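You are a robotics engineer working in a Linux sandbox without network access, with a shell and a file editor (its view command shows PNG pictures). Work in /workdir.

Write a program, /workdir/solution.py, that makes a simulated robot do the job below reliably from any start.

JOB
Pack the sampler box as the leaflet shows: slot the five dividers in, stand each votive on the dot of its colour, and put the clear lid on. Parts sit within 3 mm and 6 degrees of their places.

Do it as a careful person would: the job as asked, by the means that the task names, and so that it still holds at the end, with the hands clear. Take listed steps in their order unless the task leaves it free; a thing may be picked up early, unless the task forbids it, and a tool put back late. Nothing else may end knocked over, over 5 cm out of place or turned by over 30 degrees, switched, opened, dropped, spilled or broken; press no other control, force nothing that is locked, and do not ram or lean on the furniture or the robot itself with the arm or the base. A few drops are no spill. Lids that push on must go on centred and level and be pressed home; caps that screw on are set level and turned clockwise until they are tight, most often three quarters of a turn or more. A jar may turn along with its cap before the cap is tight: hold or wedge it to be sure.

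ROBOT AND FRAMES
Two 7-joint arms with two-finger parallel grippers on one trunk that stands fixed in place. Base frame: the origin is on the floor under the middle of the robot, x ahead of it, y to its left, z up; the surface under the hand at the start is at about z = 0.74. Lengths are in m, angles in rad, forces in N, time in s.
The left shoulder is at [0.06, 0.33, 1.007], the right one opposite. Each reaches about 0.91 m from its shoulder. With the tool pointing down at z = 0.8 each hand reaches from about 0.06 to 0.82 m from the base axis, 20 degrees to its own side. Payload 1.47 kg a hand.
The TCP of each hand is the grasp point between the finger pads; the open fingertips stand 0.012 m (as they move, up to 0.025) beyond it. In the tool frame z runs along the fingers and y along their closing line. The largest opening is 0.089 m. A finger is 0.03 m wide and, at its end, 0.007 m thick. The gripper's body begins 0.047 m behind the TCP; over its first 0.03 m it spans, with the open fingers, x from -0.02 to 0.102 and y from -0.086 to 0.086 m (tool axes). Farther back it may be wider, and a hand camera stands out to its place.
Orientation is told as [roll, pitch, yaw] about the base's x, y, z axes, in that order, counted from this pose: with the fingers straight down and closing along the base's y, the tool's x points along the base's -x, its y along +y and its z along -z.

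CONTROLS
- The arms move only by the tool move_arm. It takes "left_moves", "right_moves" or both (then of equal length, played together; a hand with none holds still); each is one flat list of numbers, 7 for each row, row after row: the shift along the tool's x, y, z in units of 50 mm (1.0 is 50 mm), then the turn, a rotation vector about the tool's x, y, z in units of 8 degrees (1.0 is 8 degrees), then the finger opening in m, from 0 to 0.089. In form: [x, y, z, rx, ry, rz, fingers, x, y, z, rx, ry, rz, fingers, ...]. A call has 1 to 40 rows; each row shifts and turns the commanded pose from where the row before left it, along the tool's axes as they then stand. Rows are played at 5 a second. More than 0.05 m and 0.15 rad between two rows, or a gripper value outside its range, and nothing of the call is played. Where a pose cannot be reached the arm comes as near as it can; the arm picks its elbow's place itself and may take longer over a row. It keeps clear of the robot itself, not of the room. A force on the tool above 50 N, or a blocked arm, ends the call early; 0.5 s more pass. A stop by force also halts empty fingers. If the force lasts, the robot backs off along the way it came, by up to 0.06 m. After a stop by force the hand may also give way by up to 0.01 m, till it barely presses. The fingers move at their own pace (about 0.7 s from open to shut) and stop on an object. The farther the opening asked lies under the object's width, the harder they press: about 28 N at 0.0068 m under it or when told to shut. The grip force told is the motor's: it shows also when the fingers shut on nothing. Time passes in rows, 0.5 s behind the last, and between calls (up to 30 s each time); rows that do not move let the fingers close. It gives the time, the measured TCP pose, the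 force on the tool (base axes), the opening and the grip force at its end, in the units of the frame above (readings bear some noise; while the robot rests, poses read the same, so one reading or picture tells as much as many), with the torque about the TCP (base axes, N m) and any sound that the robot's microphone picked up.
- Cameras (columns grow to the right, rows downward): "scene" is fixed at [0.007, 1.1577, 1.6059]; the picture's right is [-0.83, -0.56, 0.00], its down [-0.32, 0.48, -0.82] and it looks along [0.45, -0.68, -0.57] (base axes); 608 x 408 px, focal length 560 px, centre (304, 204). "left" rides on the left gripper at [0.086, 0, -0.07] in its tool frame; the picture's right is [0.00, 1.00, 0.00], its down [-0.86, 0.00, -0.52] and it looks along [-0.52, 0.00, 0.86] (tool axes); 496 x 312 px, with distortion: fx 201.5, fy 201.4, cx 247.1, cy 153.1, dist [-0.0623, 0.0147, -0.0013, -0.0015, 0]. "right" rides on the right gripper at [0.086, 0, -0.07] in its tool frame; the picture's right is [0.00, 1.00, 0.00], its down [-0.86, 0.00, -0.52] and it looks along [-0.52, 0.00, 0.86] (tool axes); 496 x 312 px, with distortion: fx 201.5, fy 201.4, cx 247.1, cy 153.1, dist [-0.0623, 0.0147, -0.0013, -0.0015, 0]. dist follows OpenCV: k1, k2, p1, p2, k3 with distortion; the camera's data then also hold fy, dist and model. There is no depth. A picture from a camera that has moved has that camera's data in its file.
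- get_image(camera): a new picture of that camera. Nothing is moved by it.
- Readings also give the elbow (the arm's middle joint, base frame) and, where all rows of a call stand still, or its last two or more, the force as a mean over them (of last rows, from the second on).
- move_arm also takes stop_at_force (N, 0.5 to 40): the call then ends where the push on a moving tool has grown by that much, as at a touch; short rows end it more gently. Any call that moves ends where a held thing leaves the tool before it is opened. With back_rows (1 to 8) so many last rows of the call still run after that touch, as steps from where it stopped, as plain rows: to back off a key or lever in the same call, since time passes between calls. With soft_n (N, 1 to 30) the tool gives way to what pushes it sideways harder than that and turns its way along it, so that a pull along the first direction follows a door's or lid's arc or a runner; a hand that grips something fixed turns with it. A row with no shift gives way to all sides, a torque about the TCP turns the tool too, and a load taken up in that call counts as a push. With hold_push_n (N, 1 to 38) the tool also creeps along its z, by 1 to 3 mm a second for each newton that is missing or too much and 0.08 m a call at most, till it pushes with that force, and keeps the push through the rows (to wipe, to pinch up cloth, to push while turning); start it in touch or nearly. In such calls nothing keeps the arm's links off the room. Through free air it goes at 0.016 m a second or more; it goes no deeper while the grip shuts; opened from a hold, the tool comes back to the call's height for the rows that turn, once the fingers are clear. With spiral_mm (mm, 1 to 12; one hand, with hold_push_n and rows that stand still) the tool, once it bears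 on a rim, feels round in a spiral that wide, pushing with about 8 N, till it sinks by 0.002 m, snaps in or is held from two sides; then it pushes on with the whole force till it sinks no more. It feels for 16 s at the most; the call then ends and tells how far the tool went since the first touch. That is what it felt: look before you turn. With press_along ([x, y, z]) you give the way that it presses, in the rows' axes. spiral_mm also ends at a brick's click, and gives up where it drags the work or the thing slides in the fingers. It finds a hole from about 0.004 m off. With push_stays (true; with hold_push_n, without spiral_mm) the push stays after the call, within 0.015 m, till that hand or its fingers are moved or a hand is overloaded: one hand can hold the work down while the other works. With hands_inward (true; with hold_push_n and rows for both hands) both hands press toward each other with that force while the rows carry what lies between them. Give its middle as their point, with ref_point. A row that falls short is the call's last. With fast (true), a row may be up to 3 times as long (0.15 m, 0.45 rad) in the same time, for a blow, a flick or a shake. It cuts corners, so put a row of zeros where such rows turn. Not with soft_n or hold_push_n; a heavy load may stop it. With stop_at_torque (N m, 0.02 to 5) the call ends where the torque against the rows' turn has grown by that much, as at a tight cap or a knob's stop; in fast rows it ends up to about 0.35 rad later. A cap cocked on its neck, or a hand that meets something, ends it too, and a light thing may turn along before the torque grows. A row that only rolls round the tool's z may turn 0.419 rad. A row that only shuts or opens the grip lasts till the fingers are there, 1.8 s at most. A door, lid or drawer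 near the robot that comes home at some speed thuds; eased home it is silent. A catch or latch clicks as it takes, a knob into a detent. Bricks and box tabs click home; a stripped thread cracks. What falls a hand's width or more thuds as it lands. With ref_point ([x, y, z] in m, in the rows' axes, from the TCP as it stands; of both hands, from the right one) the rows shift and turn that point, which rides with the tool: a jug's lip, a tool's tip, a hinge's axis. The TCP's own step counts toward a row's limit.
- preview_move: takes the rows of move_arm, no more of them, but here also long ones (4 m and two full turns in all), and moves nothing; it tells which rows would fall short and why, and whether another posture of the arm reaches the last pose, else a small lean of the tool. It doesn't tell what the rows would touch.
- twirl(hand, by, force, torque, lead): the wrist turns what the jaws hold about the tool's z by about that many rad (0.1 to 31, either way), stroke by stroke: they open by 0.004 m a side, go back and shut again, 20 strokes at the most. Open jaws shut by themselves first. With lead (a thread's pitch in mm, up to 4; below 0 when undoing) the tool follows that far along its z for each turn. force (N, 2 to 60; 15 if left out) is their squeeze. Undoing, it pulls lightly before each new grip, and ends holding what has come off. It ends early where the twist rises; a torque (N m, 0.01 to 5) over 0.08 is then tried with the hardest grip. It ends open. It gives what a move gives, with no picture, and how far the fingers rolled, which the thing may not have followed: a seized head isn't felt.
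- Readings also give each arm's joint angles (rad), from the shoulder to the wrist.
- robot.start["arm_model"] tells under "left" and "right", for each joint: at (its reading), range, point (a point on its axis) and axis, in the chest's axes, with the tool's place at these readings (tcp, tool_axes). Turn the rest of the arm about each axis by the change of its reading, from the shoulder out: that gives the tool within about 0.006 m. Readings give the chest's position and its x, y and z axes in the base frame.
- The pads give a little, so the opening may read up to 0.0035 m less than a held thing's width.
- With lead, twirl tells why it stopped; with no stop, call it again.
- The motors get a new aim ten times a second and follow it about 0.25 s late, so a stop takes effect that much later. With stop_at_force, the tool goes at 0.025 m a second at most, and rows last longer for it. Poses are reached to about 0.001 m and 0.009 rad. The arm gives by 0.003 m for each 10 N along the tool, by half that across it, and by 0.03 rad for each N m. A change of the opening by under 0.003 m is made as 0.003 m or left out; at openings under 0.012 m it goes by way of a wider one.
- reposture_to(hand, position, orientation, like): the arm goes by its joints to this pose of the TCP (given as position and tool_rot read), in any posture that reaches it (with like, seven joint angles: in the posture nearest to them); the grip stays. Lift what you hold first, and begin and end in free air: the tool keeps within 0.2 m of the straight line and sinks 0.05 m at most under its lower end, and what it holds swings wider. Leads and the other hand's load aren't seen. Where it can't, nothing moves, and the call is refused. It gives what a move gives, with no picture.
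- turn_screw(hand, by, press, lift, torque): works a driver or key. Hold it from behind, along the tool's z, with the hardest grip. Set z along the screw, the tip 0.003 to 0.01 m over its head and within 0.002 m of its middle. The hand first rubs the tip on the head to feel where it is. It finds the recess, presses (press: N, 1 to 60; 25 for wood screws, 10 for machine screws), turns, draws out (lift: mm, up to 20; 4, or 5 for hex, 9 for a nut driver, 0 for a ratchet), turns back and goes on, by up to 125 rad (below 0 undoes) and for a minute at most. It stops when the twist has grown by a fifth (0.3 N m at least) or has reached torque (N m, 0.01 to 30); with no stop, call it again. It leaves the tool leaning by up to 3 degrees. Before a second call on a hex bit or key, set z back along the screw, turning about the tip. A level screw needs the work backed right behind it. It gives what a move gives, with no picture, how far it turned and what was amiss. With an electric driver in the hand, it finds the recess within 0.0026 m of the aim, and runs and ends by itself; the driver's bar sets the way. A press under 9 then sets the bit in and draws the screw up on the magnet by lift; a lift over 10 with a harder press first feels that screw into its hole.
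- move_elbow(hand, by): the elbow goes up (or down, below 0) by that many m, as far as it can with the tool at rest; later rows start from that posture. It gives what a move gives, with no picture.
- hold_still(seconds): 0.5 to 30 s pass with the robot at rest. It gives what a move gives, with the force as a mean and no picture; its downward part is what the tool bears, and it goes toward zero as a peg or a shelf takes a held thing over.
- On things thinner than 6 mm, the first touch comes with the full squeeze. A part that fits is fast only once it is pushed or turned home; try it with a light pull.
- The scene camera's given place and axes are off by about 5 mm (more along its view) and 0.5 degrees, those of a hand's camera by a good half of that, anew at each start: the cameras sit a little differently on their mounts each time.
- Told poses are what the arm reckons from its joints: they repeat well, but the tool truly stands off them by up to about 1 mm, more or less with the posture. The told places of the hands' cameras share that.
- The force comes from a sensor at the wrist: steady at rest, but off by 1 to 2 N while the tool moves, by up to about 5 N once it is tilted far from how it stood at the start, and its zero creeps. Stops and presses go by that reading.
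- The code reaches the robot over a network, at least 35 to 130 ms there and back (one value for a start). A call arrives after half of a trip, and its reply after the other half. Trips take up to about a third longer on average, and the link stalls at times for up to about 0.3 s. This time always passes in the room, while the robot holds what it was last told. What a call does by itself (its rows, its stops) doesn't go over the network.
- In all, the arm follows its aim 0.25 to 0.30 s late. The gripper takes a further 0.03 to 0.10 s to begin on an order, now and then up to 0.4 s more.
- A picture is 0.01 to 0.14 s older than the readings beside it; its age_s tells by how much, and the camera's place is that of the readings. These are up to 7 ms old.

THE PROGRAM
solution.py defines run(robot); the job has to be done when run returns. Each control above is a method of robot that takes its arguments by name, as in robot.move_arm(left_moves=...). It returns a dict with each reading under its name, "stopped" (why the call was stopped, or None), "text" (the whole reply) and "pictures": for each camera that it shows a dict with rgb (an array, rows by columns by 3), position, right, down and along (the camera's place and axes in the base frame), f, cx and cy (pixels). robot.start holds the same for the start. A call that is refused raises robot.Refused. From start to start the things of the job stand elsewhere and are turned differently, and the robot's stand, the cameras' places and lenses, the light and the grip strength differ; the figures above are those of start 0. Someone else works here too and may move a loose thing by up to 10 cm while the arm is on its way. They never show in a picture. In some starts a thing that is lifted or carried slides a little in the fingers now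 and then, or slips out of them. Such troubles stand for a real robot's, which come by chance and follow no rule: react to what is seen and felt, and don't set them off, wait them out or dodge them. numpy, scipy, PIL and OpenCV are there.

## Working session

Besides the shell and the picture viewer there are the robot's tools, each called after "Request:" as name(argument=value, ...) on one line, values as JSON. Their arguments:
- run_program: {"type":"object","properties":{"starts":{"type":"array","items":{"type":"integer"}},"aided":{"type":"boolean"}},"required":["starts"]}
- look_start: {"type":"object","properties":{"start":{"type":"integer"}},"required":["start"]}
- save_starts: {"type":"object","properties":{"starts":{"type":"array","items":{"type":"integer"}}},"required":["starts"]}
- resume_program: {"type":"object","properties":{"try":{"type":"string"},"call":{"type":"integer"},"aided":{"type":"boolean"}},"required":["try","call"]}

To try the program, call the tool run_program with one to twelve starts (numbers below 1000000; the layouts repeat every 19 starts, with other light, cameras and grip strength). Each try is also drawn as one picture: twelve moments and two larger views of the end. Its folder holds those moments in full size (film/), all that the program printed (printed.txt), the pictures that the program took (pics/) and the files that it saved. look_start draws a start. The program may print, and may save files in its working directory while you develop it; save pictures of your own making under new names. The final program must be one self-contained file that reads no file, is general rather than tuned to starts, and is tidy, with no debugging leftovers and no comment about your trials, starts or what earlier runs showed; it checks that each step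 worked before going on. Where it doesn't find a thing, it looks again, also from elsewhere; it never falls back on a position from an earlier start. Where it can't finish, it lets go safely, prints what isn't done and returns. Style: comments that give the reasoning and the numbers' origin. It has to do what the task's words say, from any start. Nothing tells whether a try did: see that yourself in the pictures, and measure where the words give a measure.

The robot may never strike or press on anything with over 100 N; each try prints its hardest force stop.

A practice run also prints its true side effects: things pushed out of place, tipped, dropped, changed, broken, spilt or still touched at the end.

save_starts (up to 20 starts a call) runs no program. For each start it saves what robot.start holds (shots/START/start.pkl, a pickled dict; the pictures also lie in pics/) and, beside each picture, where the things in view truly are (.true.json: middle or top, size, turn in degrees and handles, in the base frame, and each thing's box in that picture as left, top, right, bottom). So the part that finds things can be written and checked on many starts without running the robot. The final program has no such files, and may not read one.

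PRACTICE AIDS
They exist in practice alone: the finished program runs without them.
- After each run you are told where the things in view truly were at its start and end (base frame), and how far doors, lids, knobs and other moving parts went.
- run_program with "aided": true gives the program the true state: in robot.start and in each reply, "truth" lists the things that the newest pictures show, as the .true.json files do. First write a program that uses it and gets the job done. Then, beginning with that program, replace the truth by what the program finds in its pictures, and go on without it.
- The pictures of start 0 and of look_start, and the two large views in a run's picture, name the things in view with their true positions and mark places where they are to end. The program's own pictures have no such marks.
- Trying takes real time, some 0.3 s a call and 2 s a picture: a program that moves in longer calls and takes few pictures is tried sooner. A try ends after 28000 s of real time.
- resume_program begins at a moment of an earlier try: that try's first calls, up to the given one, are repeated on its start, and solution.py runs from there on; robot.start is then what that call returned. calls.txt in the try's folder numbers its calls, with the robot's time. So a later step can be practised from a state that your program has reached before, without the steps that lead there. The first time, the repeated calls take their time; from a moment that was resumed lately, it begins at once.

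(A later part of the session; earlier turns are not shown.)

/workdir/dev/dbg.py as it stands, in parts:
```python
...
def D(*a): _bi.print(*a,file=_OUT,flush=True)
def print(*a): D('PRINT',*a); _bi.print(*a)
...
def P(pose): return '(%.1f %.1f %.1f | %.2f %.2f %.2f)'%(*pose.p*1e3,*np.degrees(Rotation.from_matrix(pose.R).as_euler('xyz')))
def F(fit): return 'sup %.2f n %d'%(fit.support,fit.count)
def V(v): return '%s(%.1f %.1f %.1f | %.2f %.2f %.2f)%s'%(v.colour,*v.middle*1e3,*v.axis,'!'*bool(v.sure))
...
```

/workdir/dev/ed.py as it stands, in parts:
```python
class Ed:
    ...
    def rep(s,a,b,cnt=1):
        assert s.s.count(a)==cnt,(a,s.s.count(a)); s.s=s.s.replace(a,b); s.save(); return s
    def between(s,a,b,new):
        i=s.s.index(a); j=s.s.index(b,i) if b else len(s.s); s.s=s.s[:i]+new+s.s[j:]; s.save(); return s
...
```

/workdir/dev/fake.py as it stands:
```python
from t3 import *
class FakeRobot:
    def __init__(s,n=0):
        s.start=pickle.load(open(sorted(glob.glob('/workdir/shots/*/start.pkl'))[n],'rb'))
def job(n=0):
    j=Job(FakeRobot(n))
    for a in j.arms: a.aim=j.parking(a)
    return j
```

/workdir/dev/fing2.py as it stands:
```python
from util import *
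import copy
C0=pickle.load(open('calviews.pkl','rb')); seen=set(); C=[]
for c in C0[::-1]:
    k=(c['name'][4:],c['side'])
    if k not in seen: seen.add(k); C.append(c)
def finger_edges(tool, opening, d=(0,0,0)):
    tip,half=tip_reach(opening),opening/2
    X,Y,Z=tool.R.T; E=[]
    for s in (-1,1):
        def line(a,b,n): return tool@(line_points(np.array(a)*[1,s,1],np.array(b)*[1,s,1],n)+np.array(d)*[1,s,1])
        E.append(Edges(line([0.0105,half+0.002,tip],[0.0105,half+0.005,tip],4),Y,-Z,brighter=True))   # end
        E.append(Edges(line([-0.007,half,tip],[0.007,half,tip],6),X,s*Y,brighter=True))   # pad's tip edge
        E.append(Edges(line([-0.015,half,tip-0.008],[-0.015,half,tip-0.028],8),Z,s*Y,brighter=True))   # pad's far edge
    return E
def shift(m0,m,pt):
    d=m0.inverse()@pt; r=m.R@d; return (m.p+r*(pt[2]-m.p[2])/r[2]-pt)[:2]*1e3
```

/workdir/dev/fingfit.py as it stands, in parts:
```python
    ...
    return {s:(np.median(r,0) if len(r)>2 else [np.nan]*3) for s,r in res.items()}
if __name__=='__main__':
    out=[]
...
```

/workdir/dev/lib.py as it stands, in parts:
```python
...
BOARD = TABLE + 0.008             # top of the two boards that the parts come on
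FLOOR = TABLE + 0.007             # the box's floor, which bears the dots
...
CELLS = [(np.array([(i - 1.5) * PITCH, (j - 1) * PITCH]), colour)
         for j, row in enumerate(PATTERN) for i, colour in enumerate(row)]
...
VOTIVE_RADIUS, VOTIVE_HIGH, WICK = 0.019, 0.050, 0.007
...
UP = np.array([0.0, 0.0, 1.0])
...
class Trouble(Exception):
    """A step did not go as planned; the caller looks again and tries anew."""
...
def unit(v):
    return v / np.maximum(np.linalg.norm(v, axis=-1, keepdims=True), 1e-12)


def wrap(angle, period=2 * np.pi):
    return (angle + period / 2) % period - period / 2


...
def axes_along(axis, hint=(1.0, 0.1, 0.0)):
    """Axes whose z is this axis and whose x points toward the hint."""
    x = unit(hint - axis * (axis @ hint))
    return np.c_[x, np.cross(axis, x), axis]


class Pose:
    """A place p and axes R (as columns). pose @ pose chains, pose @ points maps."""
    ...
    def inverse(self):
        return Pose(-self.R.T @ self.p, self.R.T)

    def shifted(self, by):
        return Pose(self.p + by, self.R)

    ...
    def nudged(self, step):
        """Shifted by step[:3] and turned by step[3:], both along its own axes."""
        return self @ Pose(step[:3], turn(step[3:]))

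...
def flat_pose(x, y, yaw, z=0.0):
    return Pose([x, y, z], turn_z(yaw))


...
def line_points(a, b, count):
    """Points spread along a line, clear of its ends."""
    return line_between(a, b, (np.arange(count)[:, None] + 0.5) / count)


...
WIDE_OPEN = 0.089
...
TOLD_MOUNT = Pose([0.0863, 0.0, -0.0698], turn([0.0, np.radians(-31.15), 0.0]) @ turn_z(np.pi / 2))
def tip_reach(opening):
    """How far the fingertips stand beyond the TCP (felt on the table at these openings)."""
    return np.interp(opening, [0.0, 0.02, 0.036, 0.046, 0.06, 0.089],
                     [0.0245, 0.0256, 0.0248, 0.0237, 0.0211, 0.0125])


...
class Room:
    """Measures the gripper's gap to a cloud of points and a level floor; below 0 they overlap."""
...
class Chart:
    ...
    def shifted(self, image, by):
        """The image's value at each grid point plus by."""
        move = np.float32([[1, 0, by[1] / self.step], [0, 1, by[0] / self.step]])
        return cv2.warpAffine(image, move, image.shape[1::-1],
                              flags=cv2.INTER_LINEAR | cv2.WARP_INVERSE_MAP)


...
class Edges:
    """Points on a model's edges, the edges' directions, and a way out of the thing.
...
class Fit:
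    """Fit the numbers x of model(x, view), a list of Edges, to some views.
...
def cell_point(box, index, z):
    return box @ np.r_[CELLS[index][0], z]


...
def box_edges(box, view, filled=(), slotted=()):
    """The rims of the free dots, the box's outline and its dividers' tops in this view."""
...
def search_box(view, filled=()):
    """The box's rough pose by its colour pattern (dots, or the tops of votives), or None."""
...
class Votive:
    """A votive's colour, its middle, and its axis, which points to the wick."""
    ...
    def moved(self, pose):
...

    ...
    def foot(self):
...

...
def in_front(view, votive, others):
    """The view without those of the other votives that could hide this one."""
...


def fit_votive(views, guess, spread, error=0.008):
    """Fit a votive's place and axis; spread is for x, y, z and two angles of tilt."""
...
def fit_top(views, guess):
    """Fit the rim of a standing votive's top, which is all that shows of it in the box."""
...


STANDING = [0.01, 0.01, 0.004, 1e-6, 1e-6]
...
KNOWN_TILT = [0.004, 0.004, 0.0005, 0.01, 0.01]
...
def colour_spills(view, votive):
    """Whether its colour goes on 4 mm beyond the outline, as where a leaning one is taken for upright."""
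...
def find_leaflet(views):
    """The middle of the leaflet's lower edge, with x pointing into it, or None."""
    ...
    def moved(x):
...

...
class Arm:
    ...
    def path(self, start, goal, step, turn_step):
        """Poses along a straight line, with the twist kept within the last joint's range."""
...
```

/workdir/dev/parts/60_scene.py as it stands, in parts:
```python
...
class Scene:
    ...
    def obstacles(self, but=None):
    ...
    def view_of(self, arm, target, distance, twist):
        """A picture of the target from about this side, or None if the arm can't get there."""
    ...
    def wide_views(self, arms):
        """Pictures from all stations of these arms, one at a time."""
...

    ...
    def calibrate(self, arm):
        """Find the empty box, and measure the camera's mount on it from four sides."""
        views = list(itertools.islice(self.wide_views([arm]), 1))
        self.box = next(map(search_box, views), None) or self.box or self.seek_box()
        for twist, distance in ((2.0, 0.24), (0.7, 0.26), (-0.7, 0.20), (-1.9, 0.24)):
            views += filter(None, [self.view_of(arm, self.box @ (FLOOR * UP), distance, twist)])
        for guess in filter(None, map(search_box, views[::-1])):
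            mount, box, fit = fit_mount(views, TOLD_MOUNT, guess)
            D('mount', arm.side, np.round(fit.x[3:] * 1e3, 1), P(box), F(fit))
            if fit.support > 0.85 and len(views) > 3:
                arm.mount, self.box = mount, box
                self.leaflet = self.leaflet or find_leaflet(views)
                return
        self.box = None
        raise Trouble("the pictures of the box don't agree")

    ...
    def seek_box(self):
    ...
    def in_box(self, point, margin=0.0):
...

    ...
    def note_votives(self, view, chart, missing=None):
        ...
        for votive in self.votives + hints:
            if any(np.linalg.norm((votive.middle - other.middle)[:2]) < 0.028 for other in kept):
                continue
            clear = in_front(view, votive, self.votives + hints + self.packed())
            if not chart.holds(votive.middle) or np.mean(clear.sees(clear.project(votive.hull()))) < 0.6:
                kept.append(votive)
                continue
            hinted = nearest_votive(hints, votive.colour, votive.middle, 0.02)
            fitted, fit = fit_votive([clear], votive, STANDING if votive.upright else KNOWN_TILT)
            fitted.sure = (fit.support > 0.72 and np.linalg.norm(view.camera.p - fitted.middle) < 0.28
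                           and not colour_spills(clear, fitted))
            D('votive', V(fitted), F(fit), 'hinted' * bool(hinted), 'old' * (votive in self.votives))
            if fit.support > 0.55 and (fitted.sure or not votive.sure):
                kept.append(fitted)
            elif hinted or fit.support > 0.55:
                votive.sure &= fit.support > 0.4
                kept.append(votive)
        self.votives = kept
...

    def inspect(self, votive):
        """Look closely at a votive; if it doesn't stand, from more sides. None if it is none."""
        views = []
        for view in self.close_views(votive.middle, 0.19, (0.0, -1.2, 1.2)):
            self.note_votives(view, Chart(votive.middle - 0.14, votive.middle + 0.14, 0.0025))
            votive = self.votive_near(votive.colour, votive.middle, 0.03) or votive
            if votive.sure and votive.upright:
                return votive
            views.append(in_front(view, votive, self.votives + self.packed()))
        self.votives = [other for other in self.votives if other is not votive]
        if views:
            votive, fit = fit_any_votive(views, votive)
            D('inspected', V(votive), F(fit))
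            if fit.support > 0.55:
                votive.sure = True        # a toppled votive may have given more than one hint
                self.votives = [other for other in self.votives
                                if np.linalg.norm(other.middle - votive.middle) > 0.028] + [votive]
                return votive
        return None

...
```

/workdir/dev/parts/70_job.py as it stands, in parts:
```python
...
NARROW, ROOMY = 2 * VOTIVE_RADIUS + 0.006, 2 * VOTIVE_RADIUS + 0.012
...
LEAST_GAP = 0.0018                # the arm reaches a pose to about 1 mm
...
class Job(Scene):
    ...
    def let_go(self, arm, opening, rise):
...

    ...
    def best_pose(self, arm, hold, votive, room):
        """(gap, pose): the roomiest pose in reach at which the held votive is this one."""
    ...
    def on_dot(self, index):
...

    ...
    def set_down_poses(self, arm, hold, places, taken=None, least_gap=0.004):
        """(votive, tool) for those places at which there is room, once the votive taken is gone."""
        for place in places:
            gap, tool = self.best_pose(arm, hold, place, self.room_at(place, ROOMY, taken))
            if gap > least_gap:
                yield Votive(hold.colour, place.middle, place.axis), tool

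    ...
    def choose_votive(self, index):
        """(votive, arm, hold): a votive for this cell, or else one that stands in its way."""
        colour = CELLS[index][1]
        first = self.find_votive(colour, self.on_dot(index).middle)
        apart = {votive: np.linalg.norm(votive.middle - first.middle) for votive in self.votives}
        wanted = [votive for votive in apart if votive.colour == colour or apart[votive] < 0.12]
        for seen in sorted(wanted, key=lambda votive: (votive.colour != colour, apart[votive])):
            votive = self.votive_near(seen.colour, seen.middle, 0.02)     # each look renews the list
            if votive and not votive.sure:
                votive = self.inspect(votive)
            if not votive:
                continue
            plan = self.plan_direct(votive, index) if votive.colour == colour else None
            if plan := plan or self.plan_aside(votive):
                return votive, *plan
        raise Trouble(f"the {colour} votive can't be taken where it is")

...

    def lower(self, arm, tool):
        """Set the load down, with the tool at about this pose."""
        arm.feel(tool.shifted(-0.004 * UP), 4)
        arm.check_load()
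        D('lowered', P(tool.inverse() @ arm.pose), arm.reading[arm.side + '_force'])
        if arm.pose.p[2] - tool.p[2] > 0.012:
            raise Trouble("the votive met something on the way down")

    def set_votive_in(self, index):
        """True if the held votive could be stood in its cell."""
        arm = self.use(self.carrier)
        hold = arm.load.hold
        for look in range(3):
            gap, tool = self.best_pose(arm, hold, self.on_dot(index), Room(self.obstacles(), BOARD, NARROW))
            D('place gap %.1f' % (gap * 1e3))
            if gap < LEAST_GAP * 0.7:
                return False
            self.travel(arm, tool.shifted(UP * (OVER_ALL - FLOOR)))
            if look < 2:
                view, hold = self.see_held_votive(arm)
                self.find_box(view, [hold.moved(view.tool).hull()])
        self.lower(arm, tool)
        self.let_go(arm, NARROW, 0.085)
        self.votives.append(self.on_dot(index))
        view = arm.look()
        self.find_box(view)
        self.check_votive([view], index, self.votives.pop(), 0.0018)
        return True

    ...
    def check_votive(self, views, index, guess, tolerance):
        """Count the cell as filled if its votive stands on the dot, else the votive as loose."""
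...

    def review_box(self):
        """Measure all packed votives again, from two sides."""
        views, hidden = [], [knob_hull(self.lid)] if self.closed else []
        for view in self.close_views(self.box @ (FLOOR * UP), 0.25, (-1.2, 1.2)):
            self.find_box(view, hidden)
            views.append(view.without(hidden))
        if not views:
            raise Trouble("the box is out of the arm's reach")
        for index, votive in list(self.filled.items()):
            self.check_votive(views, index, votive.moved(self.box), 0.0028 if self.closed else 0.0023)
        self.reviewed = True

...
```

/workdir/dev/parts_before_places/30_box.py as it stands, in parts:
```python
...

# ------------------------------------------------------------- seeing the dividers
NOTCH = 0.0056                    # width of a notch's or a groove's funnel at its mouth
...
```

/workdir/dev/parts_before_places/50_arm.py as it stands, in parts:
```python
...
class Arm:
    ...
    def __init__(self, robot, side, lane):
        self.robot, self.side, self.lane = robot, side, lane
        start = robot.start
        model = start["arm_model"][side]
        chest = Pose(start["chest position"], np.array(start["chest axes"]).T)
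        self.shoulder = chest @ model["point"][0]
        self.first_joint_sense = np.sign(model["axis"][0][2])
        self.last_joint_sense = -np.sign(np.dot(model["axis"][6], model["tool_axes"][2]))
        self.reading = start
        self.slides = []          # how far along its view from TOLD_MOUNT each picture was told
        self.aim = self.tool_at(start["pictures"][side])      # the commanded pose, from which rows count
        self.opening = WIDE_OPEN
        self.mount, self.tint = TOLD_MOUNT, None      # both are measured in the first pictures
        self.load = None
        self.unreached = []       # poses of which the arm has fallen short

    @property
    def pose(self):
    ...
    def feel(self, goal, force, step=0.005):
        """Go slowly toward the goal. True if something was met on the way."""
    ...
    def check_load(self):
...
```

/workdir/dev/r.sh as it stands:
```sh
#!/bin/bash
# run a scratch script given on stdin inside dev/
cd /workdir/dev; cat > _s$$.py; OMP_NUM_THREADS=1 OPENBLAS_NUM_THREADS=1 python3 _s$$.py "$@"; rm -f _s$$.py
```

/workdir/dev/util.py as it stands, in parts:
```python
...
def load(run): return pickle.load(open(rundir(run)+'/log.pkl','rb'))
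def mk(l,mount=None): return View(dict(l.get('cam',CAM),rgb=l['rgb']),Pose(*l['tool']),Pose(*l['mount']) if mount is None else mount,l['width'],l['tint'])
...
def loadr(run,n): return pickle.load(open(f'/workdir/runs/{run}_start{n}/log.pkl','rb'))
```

View /workdir/v/fing.png

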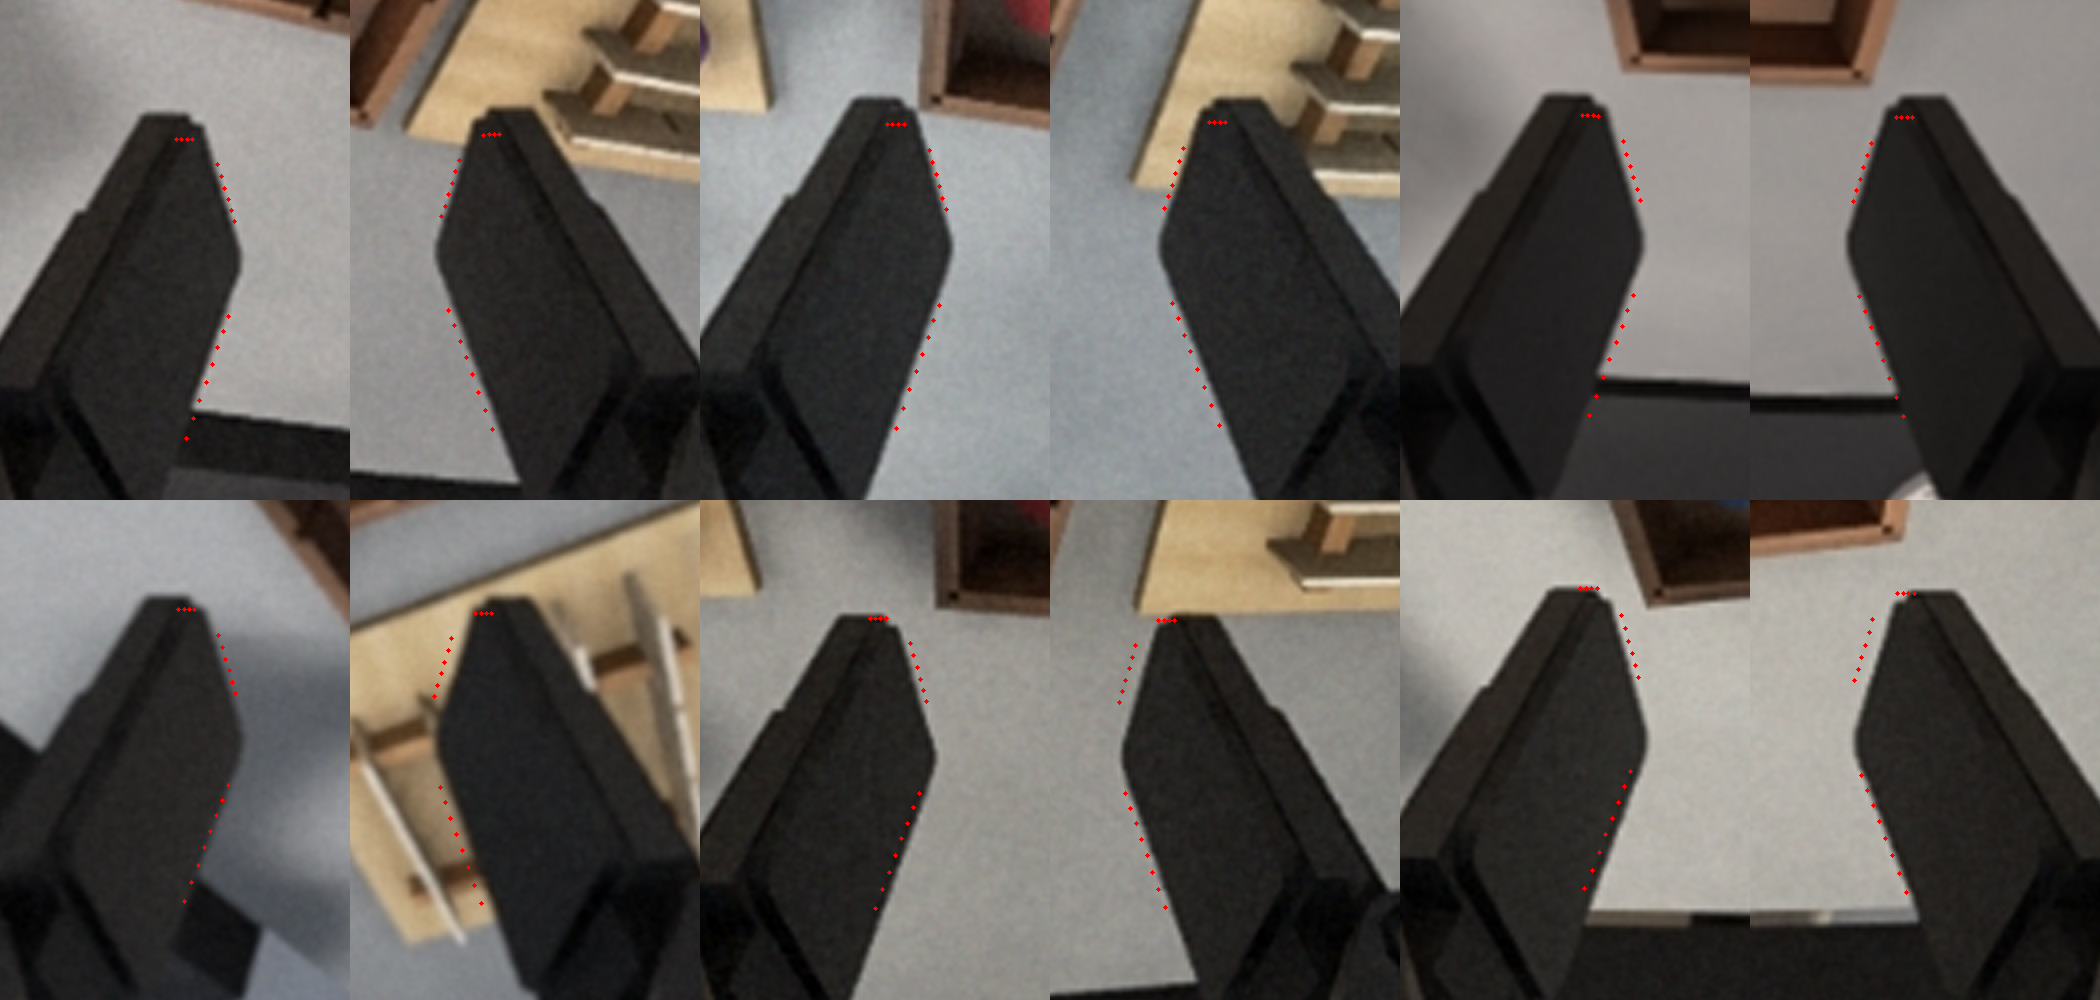

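```bash
cd /workdir/dev; nproc; cat > fing3.py <<'E'
from fing2 import *
from multiprocessing import Pool
def finger_edges(tool, d):
    tip,half=tip_reach(0.0888),0.0444
    X,Y,Z=tool.R.T; E=[]
    for s in (-1,1):
        def line(a,b,n): return tool@(line_points(np.array(a)*[1,s,1],np.array(b)*[1,s,1],n)+d)
        E.append(Edges(line([0.013,half+0.0045,tip],[0.013,half+0.0085,tip],6),Y,-Z,brighter=True))   # end
        E.append(Edges(line([-0.007,half+0.0014,tip],[0.007,half+0.0014,tip],6),X,s*Y,brighter=True))   # pad's tip edge
        E.append(Edges(line([-0.015,half+0.0005,tip-0.008],[-0.015,half+0.0005,tip-0.022],6),Z,s*Y,brighter=True))   # pad's far edge
    return E
def fitm(views,box,fing,sp=(0.003,0.005)):
    whole=[]
    if fing is not None:
        for v in views:
            w=copy.copy(v); w.clear=np.ones_like(v.clear); whole.append(w)
    def model(x,view):
        view.camera=view.tool@TOLD_MOUNT.nudged(x[3:9])
        return finger_edges(view.tool,x[9:]) if any(view is w for w in whole) else box_edges(flat_pose(*x[:3]),view)
    fit=Fit(views+whole,model,[*box.p[:2],box.yaw]+[0]*9,[.01,.01,.1]+[sp[0]]*3+[sp[1]]*3+list(fing if fing is not None else [1e-6]*3),(9,7,5,3,2,2))
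    return TOLD_MOUNT.nudged(fit.x[3:9]),fit
def one(c):
    m0=Pose(*c['mount']); out={}
    box=next(filter(None,(search_box(mk(l,m0)) for l in c['views'][::-1])))
    for name,ids,fing in (('A',range(5),None),('B',range(1,5),None),('C',range(5),[1e-6]*3),('D',range(5),[3e-4,3e-4,7e-4]),('E',range(1,5),[1e-6]*3),('F',range(1,5),[3e-4,3e-4,7e-4]),('G',range(1,5),[1e-6,1e-6,2e-3])):
        m,fit=fitm([mk(c['views'][i],TOLD_MOUNT) for i in ids],box,fing)
        out[name]=np.r_[np.array(c['held'][:2])+shift(m0,m,np.array([0,0,.0056]))-shift(m0,m,np.array([0,0,.0906])),fit.x[3:]*1e3,fit.support]
    return out
if __name__=='__main__':
    cs=[c for c in C if not np.isnan(c['held'][0])]
    with Pool(4) as p: R=p.map(one,cs)
    pickle.dump((R,[(c['name'],c['side']) for c in cs]),open('/tmp/R3.pkl','wb'))
    i508=[c['name'][-3:] for c in cs].index('508')
    for k in R[0]:
        a=np.array([r[k] for r in R]); print(k,'mean',a.mean(0).round(2),'\n  sd',a.std(0).round(2),'\n  max|dx|',np.sort(np.abs(a[:,0]-a[:,0].mean()))[-4:].round(2),'508',a[i508].round(1))
E
time OMP_NUM_THREADS=1 OPENBLAS_NUM_THREADS=1 python3 fing3.py
```

```text
2
A mean [ 0.02  0.13  0.14  0.65  0.27 -1.1   1.53 -1.81  0.    0.    0.    0.97] 
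  sd [0.55 0.25 1.75 1.83 3.73 3.33 3.33 3.77 0.   0.   0.   0.01] 
  max|dx| [1.02 1.08 1.68 2.12] 508 [-2.1  0.5 -1.   6.1  3.4  7.3 -1.8 -6.9  0.   0.   0.   1. ]
B mean [ 0.12  0.13  0.14  0.39  0.23 -2.19  1.57 -1.96  0.    0.    0.    0.99] 
  sd [0.51 0.21 1.73 1.76 3.73 3.25 4.83 5.55 0.   0.   0.   0.01] 
  max|dx| [0.97 0.98 1.35 1.78] 508 [-1.7  0.4 -0.4  4.9  3.2  2.3 -6.2  2.6  0.   0.   0.   1. ]
C mean [-0.01  0.04 -0.09  0.63  0.19 -1.24  2.28 -1.03 -0.    0.    0.    0.97] 
  sd [0.54 0.12 1.76 1.82 3.76 3.15 3.47 3.   0.   0.   0.   0.02] 
  max|dx| [1.18 1.25 1.3  2.13] 508 [-2.1  0.2 -1.5  6.2  3.4  7.6  0.  -5.  -0.   0.   0.   0.9]
D mean [ 0.03  0.08  0.02  0.64  0.27 -1.12  1.92 -1.31 -0.17  0.09  0.28  0.97] 
  sd [0.54 0.17 1.71 1.83 3.73 3.4  3.47 3.04 0.39 0.15 0.48 0.01] 
  max|dx| [1.02 1.08 1.66 2.12] 508 [-2.1  0.3 -1.4  6.1  3.4  7.3 -0.5 -5.2 -1.9  0.5 -0.4  1. ]
E mean [-0.    0.04 -0.06  0.61  0.18 -1.38  2.13 -0.83  0.    0.    0.    0.98] 
  sd [0.5  0.16 1.73 1.7  3.75 3.17 3.89 3.5  0.   0.   0.   0.01] 
  max|dx| [1.03 1.11 1.16 1.23] 508 [-1.   0.1 -1.6  3.2  3.  -4.6 -0.7 -0.9 -0.   0.  -0.   1. ]
F mean [ 0.12  0.11  0.15  0.38  0.23 -2.24  1.34 -1.02 -0.    0.13  0.28  0.99] 
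  sd [0.5  0.24 1.7  1.74 3.73 3.13 3.6  2.95 0.25 0.23 0.47 0.01] 
  max|dx| [0.98 0.99 1.37 1.68] 508 [-1.6  0.4 -0.8  4.6  3.1  1.1 -3.2 -3.8 -1.   0.6 -0.3  1. ]
G mean [ 0.13  0.03 -0.12  0.37  0.23 -2.25  2.41 -1.07  0.    0.    0.29  0.99] 
  sd [0.48 0.13 1.78 1.68 3.74 2.78 3.26 2.95 0.   0.   0.48 0.01] 
  max|dx| [1.05 1.08 1.26 1.44] 508 [-1.1  0.1 -1.9  3.5  2.9 -3.6  0.8 -2.5 -0.   0.  -0.4  1. ]
real	4m8.121s
user	7m59.765s
sys	0m2.771s
```

```bash
cd /workdir/dev; sed -n 379,386p ../runs/048_start508/dbg.txt | cut -c1-160; ./r.sh <<'E'
from util import *
import re,os
num=r'(-?\d+\.?\d*)'
S=[]
for f in sorted(glob.glob('/workdir/runs/04[0-8]_start*/log.pkl')+glob.glob('/workdir/runs/03[4-9]_start*/log.pkl')):
    d=os.path.dirname(f); L=pickle.load(open(f,'rb')); pic=None; seq={'left':[],'right':[]}
    for l in open(d+'/dbg.txt'):
        m=re.match(r'\s+\[pic (\d+) (\w+) (\S+)',l)
        if m: pic=(int(m.group(1)),m.group(2),m.group(3))
        m=re.match(r'box \(%s %s %s \| %s %s %s'%((num,)*6),l)
        if m: box=flat_pose(float(m.group(1))/1e3,float(m.group(2))/1e3,np.radians(float(m.group(6))))
        m=re.match(r'check (\d+) \w+\(%s %s'%(num,num),l)
        if m and pic[2].startswith('set_votive_in'):
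            i=int(m.group(1)); miss=box.R@np.r_[np.array([float(m.group(2)),float(m.group(3))])-np.array(CELLS[i][0])*1e3,0]
            lg=L[pic[0]]; tool=Pose(*lg['tool']); ax=axes_along(-UP,tool.R[:,0]); tm=[np.nan]*2
            if lg['truth']:
                dot=cell_point(box,i,FLOOR); tb=[t for t in lg['truth'] if t['name']=='sampler box']
                vs=[t for t in lg['truth'] if t['name']=='votive' and np.linalg.norm(np.array(t['centre'][:2])-dot[:2])<0.008]
                if tb and vs:
                    yaw=np.radians(tb[0]['yaw']); yaw=box.yaw+wrap(yaw-box.yaw,np.pi/2)
                    tbox=flat_pose(*tb[0]['centre'][:2],box.yaw)
                    tm=(ax.T@np.r_[np.array(vs[0]['centre'][:2])-cell_point(tbox,i,FLOOR)[:2],0])[:2]*1e3
            seq[pic[1]].append([*(ax.T@miss)[:2],*tm])
    S+=[(os.path.basename(d),s,np.array(v)) for s,v in seq.items() if len(v)>1]
A=np.concatenate([s[2] for s in S]); A=A[np.hypot(A[:,0],A[:,1])<4]
print(len(A),'mean',np.nanmean(A,0).round(2),'sd',np.nanstd(A,0).round(2))
ok=~np.isnan(A).any(1); print('corr',np.corrcoef(A[ok].T).round(2)[[0,1],[2,3]])
for g in (0,0.15,0.3,0.5):
    E_=[]
    for n,s,a in S:
        b=np.zeros(2)
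        for r in a:
            e=r[:2]-b
            if np.hypot(*e)<4: E_.append([*e,*(r[2:]-b)]); b=b+g*e
    E_=np.array(E_); print(g,'rms',np.sqrt(np.nanmean(E_**2,0)).round(2),'>1.8:',np.mean(np.hypot(E_[:,0],E_[:,1])>1.8).round(3),'true>2:',(np.sum(np.hypot(E_[:,2],E_[:,3])>2)/ok.sum()).round(3))
E
```

```text
lowered (0.4 -0.2 -0.6 | -0.15 0.02 0.14) [0.0, 0.1, 0.3]
  mv r n=2 t=498.5 p=[676.0, -166.8, 805.0] miss=[-0.0, 0.1, 0.0] [0.0, 0.0, 0.0] F=[-0.3, 0.0, 0.2] w=0.0440/0 el=[0.3, -0.3, 1.18] q=[0.0, 0.8, 0.3, 1.4, -0.2
  mv r n=7 t=500.5 p=[676.0, -166.8, 890.3] miss=[-0.0, 0.2, -0.3] [0.1, -0.0, -0.0] F=[-0.3, -0.2, -0.1] w=0.0440/0 el=[0.28, -0.3, 1.21] q=[0.0, 0.7, 0.3, 1.4
  [pic 71 right set_votive_in/stand_votive/work t=500 cpu=48]
box (611.6 -98.2 0.0 | 0.00 0.00 98.75) sup 0.81 n 291
check 0 blue(-77.8 -52.5 772.0 | 0.00 0.00 1.00) sup 0.70 n 28 off 0.5
  mv r n=15 t=504.6 p=[500.8, -429.4, 1019.3] miss=[1.0, 1.0, 0.7] [0.0, -0.2, 0.1] F=[-0.2, 0.0, -0.1] w=0.0440/0 el=[0.09, -0.33, 1.3] q=[-0.3, -0.1, 0.1, 2.0
  mv l n=20 t=510.2 p=[593.1, 152.8, 877.4] miss=[-1.1, 0.9, 1.0] [-0.0, -0.1, -0.0] F=[-0.2, -0.4, 0.0] w=0.0888/0 el=[0.24, 0.34, 1.25] q=[-0.2, 0.5, 0.6, 1.8
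592 mean [0.17 0.08 0.39 0.16] sd [0.78 0.64 0.89 0.8 ]
corr [0.78 0.77]
0 rms [0.79 0.65 0.97 0.82] >1.8: 0.054 true>2: 0.08
0.15 rms [0.74 0.6  0.95 0.79] >1.8: 0.035 true>2: 0.07
0.3 rms [0.74 0.6  0.96 0.79] >1.8: 0.041 true>2: 0.074
0.5 rms [0.78 0.62 0.99 0.81] >1.8: 0.052 true>2: 0.07
```

```bash
cd /workdir/dev; cat ed.py; grep -n "def find_leaflet" -A28 parts/*.py; grep -n "WIDE_OPEN =\|^FLOOR\|FLOOR =\|DIVIDER_HIGH =\|VOTIVE_HIGH =\|def line_points" -A1 parts/10_head.py; sed -n 1,30p parts/10_head.py; grep -n "check_votive\|self.lower\|fit_mount" parts/*.py harness.py test_*.py fake.py dbg.py 2>/dev/null
```

```text
class Ed:
    def __init__(s,p): s.p='/workdir/dev/parts/'+p if '/' not in p else p; s.s=open(s.p).read()
    def rep(s,a,b,cnt=1):
        assert s.s.count(a)==cnt,(a,s.s.count(a)); s.s=s.s.replace(a,b); s.save(); return s
    def between(s,a,b,new):
        i=s.s.index(a); j=s.s.index(b,i) if b else len(s.s); s.s=s.s[:i]+new+s.s[j:]; s.save(); return s
    def save(s): open(s.p,'w').write(s.s)
parts/45_lid.py:2:def find_leaflet(views):
parts/45_lid.py-3-    """The middle of the leaflet's lower edge, with x pointing into it, or None."""
parts/45_lid.py-4-    chart = Chart([0.55, -0.5], [1.1, 0.6], 0.003)
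parts/45_lid.py-5-    rise = seen_by = 0
parts/45_lid.py-6-    for view in views:
parts/45_lid.py-7-        pixels = view.project(chart.points(TABLE))
parts/45_lid.py-8-        light = np.log(view.sample(view.balanced.min(2), pixels) + 0.05)
parts/45_lid.py-9-        seen = cv2.erode(np.float32(view.sees(pixels)), np.ones((9, 1)), borderValue=0)
parts/45_lid.py-10-        # Paper is paler than the table. The lightest of the ground before a point is
parts/45_lid.py-11-        # taken, since a printed line is no step.
parts/45_lid.py-12-        ground = np.max([np.roll(light, rows, 0) for rows in (1, 2, 3)], axis=0)
parts/45_lid.py-13-        paper = np.roll(view.sample(view.saturation, pixels) < 0.12, -1, 0)
parts/45_lid.py-14-        rise += np.float32(np.clip((np.roll(light, -1, 0) - ground) / 0.2, 0, 1) * paper * seen)
parts/45_lid.py-15-        seen_by += seen
parts/45_lid.py-16-    rise /= np.maximum(seen_by, 1)
parts/45_lid.py-17-    best, foot = 0.45, None       # the share of the edge that must show
parts/45_lid.py-18-    for yaw in np.radians(np.arange(-20, 20.5, 1.0)):
parts/45_lid.py-19-        along = np.linspace(-0.5, 0.5, 57)[:, None] * LEAFLET_WIDE * heading(yaw + np.pi / 2)
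parts/45_lid.py-20-        score = sum(chart.shifted(rise, by) for by in along) / len(along)
parts/45_lid.py-21-        if score.max() > best:
parts/45_lid.py-22-            best = score.max()
parts/45_lid.py-23-            foot = flat_pose(*chart.xy[np.unravel_index(score.argmax(), score.shape)], yaw, TABLE)
parts/45_lid.py-24-    return foot
parts/45_lid.py-25-
parts/45_lid.py-26-
parts/45_lid.py-27-def leaflet_cloud(foot):
parts/45_lid.py-28-    """Points on the wedge that bears the leaflet: its sloping face and its two sides."""
parts/45_lid.py-29-    half = LEAFLET_WIDE / 2 + 0.004
parts/45_lid.py-30-    across, up = (grid.ravel() for grid in np.meshgrid(np.linspace(-half, half, 61),
25:FLOOR = TABLE + 0.007             # the box's floor, which bears the dots
26-LEDGE = TABLE + 0.020             # the step round the box on which the lid rests
--
39:DIVIDER_THICK, DIVIDER_HIGH = 0.003, 0.028
40-RAIL_HIGH = 0.012                 # they come standing in two slotted rails
--
139:def line_points(a, b, count):
140-    """Points spread along a line, clear of its ends."""
--
154:WIDE_OPEN = 0.089
155-# Where a hand's camera is told to sit: the task's figures, with the further digit that
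"""Pack the votive sampler: five dividers, twelve votives, the clear lid.

Everything is found with the two hand cameras. A rough place comes from colours or
bright lines; a model of the thing's edges is then fitted to the pictures. Before a
part is set in, one picture shows both the part in the fingers and the box, so that
the errors of the arm and of the camera's mount cancel. Every step is looked at
afterwards, and the next step is chosen from what is seen.

Lengths are in m and angles in rad, in the base frame unless a comment says otherwise.
"""
import collections
import contextlib
import copy
import itertools

import cv2
import numpy as np
from scipy import ndimage
from scipy.spatial.transform import Rotation

# ---------------------------------------------------------------- the things' sizes
# All of these were measured in rectified close-up pictures of the parts.
TABLE = 0.74                      # given with the task
BOARD = TABLE + 0.008             # top of the two boards that the parts come on
FLOOR = TABLE + 0.007             # the box's floor, which bears the dots
LEDGE = TABLE + 0.020             # the step round the box on which the lid rests
RIM = TABLE + 0.0348              # top of the box's walls
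BASE_HALF = np.array([0.116, 0.090])       # half length and width below the ledge
RIM_HALF = np.array([0.1121, 0.0861])      # and above it
PITCH = 0.052                     # from dot to dot, and from groove to groove
parts/30_box.py:76:def fit_mount(views, mount, box):
parts/60_scene.py:140:            mount, box, fit = fit_mount(views, TOLD_MOUNT, guess)
parts/70_job.py:436:        self.lower(arm, tool)
parts/70_job.py:441:        self.check_votive([view], index, self.votives.pop(), 0.0018)
parts/70_job.py:456:        self.lower(arm, tool)
parts/70_job.py:460:    def check_votive(self, views, index, guess, tolerance):
parts/70_job.py:481:            self.check_votive(views, index, votive.moved(self.box), 0.0028 if self.closed else 0.0023)
test_topple.py:60:            self.travel(arm,arm.lifted(t)); self.travel(arm,t.shifted(0.03*UP)); self.lower(arm,t); self.let_go(arm,ROOMY,0.06)
```

```bash
cd /workdir/dev; cp -r parts parts_v1; python3 - <<'E'
from ed import Ed
Ed('30_box.py').between('def fit_mount(views, mount, box):','# ------------------------------------------------------------- seeing the dividers','''def finger_edges(tool):
    """Of each wide-open finger: its end, and its pad's edges at the tip and on the far side.

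    The lines are from the middle of the finger's inner tip edge, as a hundred pictures
    show them on average. A finger is darker than what lies behind it.
    """
    lines = [([0.013, 0.0045, 0.0], [0.013, 0.0085, 0.0], [0, 0, -1]),
             ([-0.007, 0.0014, 0.0], [0.007, 0.0014, 0.0], [0, 1, 0]),
             ([-0.015, 0.0005, -0.008], [-0.015, 0.0005, -0.022], [0, 1, 0])]
    tip, edges = [0.0, WIDE_OPEN / 2, tip_reach(WIDE_OPEN)], []
    for line, side in itertools.product(lines, (-1, 1)):
        start, end, inward = (np.array(line) + [tip, tip, [0, 0, 0]]) * [1, side, 1]
        edges.append(Edges(tool @ line_points(start, end, 6), tool.R @ unit(end - start),
                           tool.R @ inward, brighter=True))
    return edges


def fit_mount(views, box):
    """The camera's true place on the hand, from views of the empty box from several sides.

    At the box's distance a shift of the camera looks much like a turn; the fingers,
    which are half as far away, tell the two apart.
    """
    unmasked = [copy.copy(view) for view in views]
    for view in unmasked:
        view.clear = np.ones_like(view.clear)

    def model(x, view):
        view.camera = view.tool @ TOLD_MOUNT.nudged(x[3:])
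        return finger_edges(view.tool) if view in unmasked else box_edges(flat_pose(*x[:3]), view)

    # The task puts the mount's error at about 3 mm and 0.3 degrees.
    fit = Fit(views + unmasked, model, [*box.p[:2], box.yaw, 0, 0, 0, 0, 0, 0],
              [0.01, 0.01, 0.1] + [0.003] * 3 + [0.005] * 3, (9, 7, 5, 3, 2, 2))
    return TOLD_MOUNT.nudged(fit.x[3:]), flat_pose(*fit.x[:3]), fit


''')
Ed('60_scene.py').between('        views = list(itertools.islice(self.wide_views([arm]), 1))','        self.box = None\n        raise Trouble("the pictures','''        wide, views = list(itertools.islice(self.wide_views([arm]), 1)), []
        self.box = next(map(search_box, wide), None) or self.box or self.seek_box()
        # The arm's own error goes with its posture, so only views from one place are fitted.
        for twist, distance in ((2.0, 0.24), (0.7, 0.26), (-0.7, 0.20), (-1.9, 0.24)):
            views += filter(None, [self.view_of(arm, self.box @ (FLOOR * UP), distance, twist)])
        for guess in filter(None, map(search_box, views[::-1])):
            mount, box, fit = fit_mount(views, guess)
            D('mount', arm.side, np.round(fit.x[3:] * 1e3, 1), P(box), F(fit))
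            if fit.support > 0.85 and fit.count > 850:            # one picture has about 340 points
                arm.mount, self.box = mount, box
                for view in wide:
                    view.camera = view.tool @ mount
                self.leaflet = self.leaflet or find_leaflet(wide + views)
                return
''').rep('''            fitted, fit = fit_votive([clear], votive, STANDING if votive.upright else KNOWN_TILT)
''','''            if votive.upright and self.in_box(votive.middle) and abs(votive.foot[2] - FLOOR) < 0.001:
                fitted, fit = fit_top([clear], votive)
            else:
                fitted, fit = fit_votive([clear], votive, STANDING if votive.upright else KNOWN_TILT)
''')
Ed('50_arm.py').rep('''        self.unreached = []       # poses of which the arm has fallen short
''','''        self.unreached = []       # poses of which the arm has fallen short
        self.miss = np.zeros(3)   # how far from their aim it tends to stand votives, in the tool's axes
''')
e=Ed('70_job.py')
e.between('    def lower(self, arm, tool):','    def set_votive_in','''    def lower(self, arm, tool, place):
        """Set the held votive down as the Votive place, with the tool at about this pose."""
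        arm.feel(tool.shifted(-0.004 * UP), 4)
        arm.check_load()
        D('lowered', P(tool.inverse() @ arm.pose), arm.reading[arm.side + '_force'])
        proud = arm.pose.p[2] - tool.p[2]
        if proud > VOTIVE_HIGH - 0.010:       # only another votive is that high
            self.votives.append(place)
        if proud > 0.012:
            raise Trouble("the votive met something on the way down")

''')
e.rep('''            gap, tool = self.best_pose(arm, hold, self.on_dot(index), Room(self.obstacles(), BOARD, NARROW))
''','''            room = Room(self.obstacles(), BOARD, NARROW)
            gap, tool = self.best_pose(arm, hold.shifted(arm.miss), self.on_dot(index), room)
''')
e.rep('''        self.lower(arm, tool)
        self.let_go(arm, NARROW, 0.085)''','''        self.lower(arm, tool, self.on_dot(index))
        self.let_go(arm, NARROW, 0.085)''')
e.rep('''        self.check_votive([view], index, self.votives.pop(), 0.0018)
''','''        miss = self.check_votive([view], index, self.votives.pop(), 0.0018)
        if np.linalg.norm(miss) < 0.004:      # most of one miss is chance, so a quarter is taken
            arm.miss += tool.R.T @ miss / 4
        D('miss', arm.side, np.round(arm.miss * 1e3, 1))
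''')
e.rep('''        self.lower(arm, tool)
        self.let_go(arm, ROOMY, 0.06)''','''        self.lower(arm, tool, votive)
        self.let_go(arm, ROOMY, 0.06)''')
e.between('    def check_votive(self','    def review_box','''    def check_votive(self, views, index, guess, tolerance):
        """Count the cell as filled if its votive stands on the dot, else the votive as loose.

        Gives how far it was seen to miss the dot.
        """
        self.filled.pop(index, None)
        votive, fit = fit_top([in_front(view, guess, self.votives) for view in views], guess)
        miss = votive.middle - self.on_dot(index).middle
        D('check', index, V(votive.moved(self.box.inverse())), F(fit), 'off %.1f' % (np.linalg.norm(miss) * 1e3))
        votive.sure = fit.support > 0.55
        if votive.sure and np.linalg.norm(miss) < tolerance:
            self.filled[index] = votive.moved(self.box.inverse())
        else:
            self.votives.append(votive)
        return miss * votive.sure

''')
E
sed -i 's/self.lower(arm,t);/self.lower(arm,t,Votive(None,[0,0,0]));/' test_topple.py
./build.sh dev/dbg.py; grep -n "class Room" -A45 parts/*.py | cut -c1-170
```

```text
parts/10_head.py:200:class Room:
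parts/10_head.py-201-    """Measures the gripper's gap to a cloud of points and a level floor; below 0 they overlap."""
parts/10_head.py-202-
parts/10_head.py-203-    PLENTY = 0.012
parts/10_head.py-204-
parts/10_head.py-205-    def __init__(self, cloud, floor, opening):
parts/10_head.py-206-        self.cloud, self.floor = cloud, floor
parts/10_head.py-207-        self.blocks, self.corners = gripper_blocks(opening), gripper_corners(opening)
parts/10_head.py-208-        self.low, self.high = self.corners.min(0) - self.PLENTY, self.corners.max(0) + self.PLENTY
parts/10_head.py-209-
parts/10_head.py-210-    def gap(self, tool):
parts/10_head.py-211-        points = tool.inverse() @ self.cloud
parts/10_head.py-212-        points = points[np.all((points > self.low) & (points < self.high), axis=1)][:, None]
parts/10_head.py-213-        beyond = np.maximum(self.blocks[:, 0] - points, points - self.blocks[:, 1])
parts/10_head.py-214-        gaps = np.linalg.norm(np.maximum(beyond, 0), axis=2) + np.minimum(beyond.max(2), 0)
parts/10_head.py-215-        return min(gaps.min(initial=self.PLENTY), (tool @ self.corners)[:, 2].min() - self.floor)
parts/10_head.py-216-
parts/10_head.py-217-
parts/10_head.py-218-def block_cloud(pose, low, high):
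parts/10_head.py-219-    """Points 6 mm apart on the top and the sides of a block."""
parts/10_head.py-220-    ticks = [np.linspace(a, b, int((b - a) / 0.006) + 2) for a, b in zip(low, high)]
parts/10_head.py-221-    grid = np.stack(np.meshgrid(*ticks), -1).reshape(-1, 3)
parts/10_head.py-222-    return pose @ grid[np.any(grid[:, :2] == low[:2], axis=1) | np.any(grid == high, axis=1)]
parts/10_head.py-223-
parts/10_head.py-224-
```

```bash
cd /workdir/dev; python3 - <<'E'
from ed import Ed
Ed('60_scene.py').rep('''    def inspect(self, votive):
''','''    def votives_at(self, place):
        """The loose votives that leave no room for one to stand like this."""
        return [votive for votive in self.votives
                if np.linalg.norm((votive.middle - place.middle)[:2]) < 2 * VOTIVE_RADIUS]

    def inspect(self, votive):
''')
e=Ed('70_job.py')
e.rep('''            if gap > least_gap:
                yield Votive(hold.colour''','''            if gap > least_gap and not self.votives_at(place):
                yield Votive(hold.colour''')
e.rep('''        for seen in sorted(wanted, key=lambda votive: (votive.colour != colour, apart[votive])):
''','''        wanted.sort(key=lambda votive: (votive.colour != colour, apart[votive]))
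        for seen in self.votives_at(self.on_dot(index)) + wanted:
''')
e.rep('''            if gap < LEAST_GAP * 0.7:
''','''            if gap < LEAST_GAP * 0.7 or self.votives_at(self.on_dot(index)):
''')
E
./build.sh dev/dbg.py; sed -n 689,700p ../runs/048_start508/dbg.txt | cut -c1-150; ./r.sh <<'E'
from util import *
L=loadr('048',508)
for ids,g in (([1,2,3,4],0),([9,10,11,12],0)):
    vs=[mk(L[i],TOLD_MOUNT) for i in ids]
    m,b,f=fit_mount(vs,search_box(vs[-1])); print((f.x[3:]*1e3).round(1),P(b),F(f))
# the pre-grasp pictures of a votive that stands in its cell
box=flat_pose(.6112,-.0991,np.radians(98.59))
for i,l in enumerate(L[:113]):
    if l['tag'].startswith('take_votive') and abs(l['tool'][0][1]+0.02)<0.02:
        v=mk(l); g=Votive('red',[.6516,-.0168,FLOOR+VOTIVE_HIGH/2])
        a,fa=fit_votive([v],g,STANDING); t,ft=fit_top([v],g)
        print(i,V(a),F(fa),'|',V(t),F(ft),colour_spills(v,t))
E
```

```text
plan left red(651.6 -16.6 772.0 | 0.00 0.00 1.00)! hold red(0.0 0.0 32.6 | 0.00 0.00 -1.00) gap 5.9
  mv l n=2 t=794.3 p=[651.5, -16.0, 889.2] miss=[-0.5, -0.3, 0.4] [0.0, 0.0, 0.4] F=[-0.1, -0.3, 0.1] w=0.0444/0 el=[0.29, 0.21, 1.15] q=[0.5, 0.9, 0.
  [pic 111 left take_votive/stand_votive/work t=794 cpu=92]
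votive purple(608.4 85.4 772.4 | -0.00 0.00 1.00)! sup 1.00 n 23 hinted old
votive purple(759.3 59.1 772.0 | -0.00 0.00 1.00)! sup 1.00 n 44 hinted old
votive red(649.2 -11.3 765.2 | -0.00 -0.00 1.00) sup 0.55 n 24  old
PRINT stand votive 4 (red) on its dot: the votive is no longer where it was
  mv l n=2 t=795.6 p=[651.5, -15.9, 889.1] miss=[-0.4, -0.3, 0.4] [0.0, 0.0, 0.3] F=[-0.3, -0.3, 0.2] w=0.0444/0 el=[0.29, 0.21, 1.15] q=[0.5, 0.9, 0.
plan left red(675.9 220.8 770.7 | 0.00 0.00 1.00)! hold red(0.0 0.0 32.6 | 0.00 0.00 -1.00) gap 7.5
  mv l n=12 t=800.2 p=[676.3, 220.5, 888.8] miss=[0.4, 0.2, -0.6] [0.0, 0.0, -0.1] F=[-0.3, -0.5, 0.1] w=0.0504/0 el=[0.27, 0.29, 1.22] q=[0.2, 0.6, 0
  [pic 112 left take_votive/stand_votive/work t=800 cpu=93]
votive red(675.0 218.9 771.8 | 0.00 0.00 1.00)! sup 0.80 n 35 hinted old
[-1.8  3.2  2.9 -4.8  0.3 -1.8] (611.2 -99.1 0.0 | 0.00 0.00 98.37) sup 0.96 n 1368
[-0.8 -3.1  3.8 -4.3  2.1 -0.8] (612.4 -97.7 0.0 | 0.00 0.00 98.50) sup 0.99 n 1400
95 red(651.8 -18.5 774.0 | 0.00 0.00 1.00) sup 0.64 n 28 | red(650.5 -17.3 772.0 | 0.00 0.00 1.00) sup 0.72 n 29 False
99 red(652.6 -18.2 773.5 | 0.00 0.00 1.00) sup 0.66 n 29 | red(651.5 -17.0 772.0 | 0.00 0.00 1.00) sup 0.70 n 28 False
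103 red(649.0 -11.5 762.9 | -0.00 -0.00 1.00) sup 0.45 n 20 | red(652.3 -17.1 772.0 | 0.00 0.00 1.00) sup 0.78 n 31 False
107 red(652.5 -17.2 772.4 | -0.00 -0.00 1.00) sup 0.68 n 30 | red(651.9 -16.9 772.0 | 0.00 0.00 1.00) sup 0.88 n 35 False
111 red(648.9 -10.8 763.1 | -0.00 -0.00 1.00) sup 0.50 n 22 | red(652.2 -16.4 772.0 | 0.00 0.00 1.00) sup 0.78 n 31 False
```

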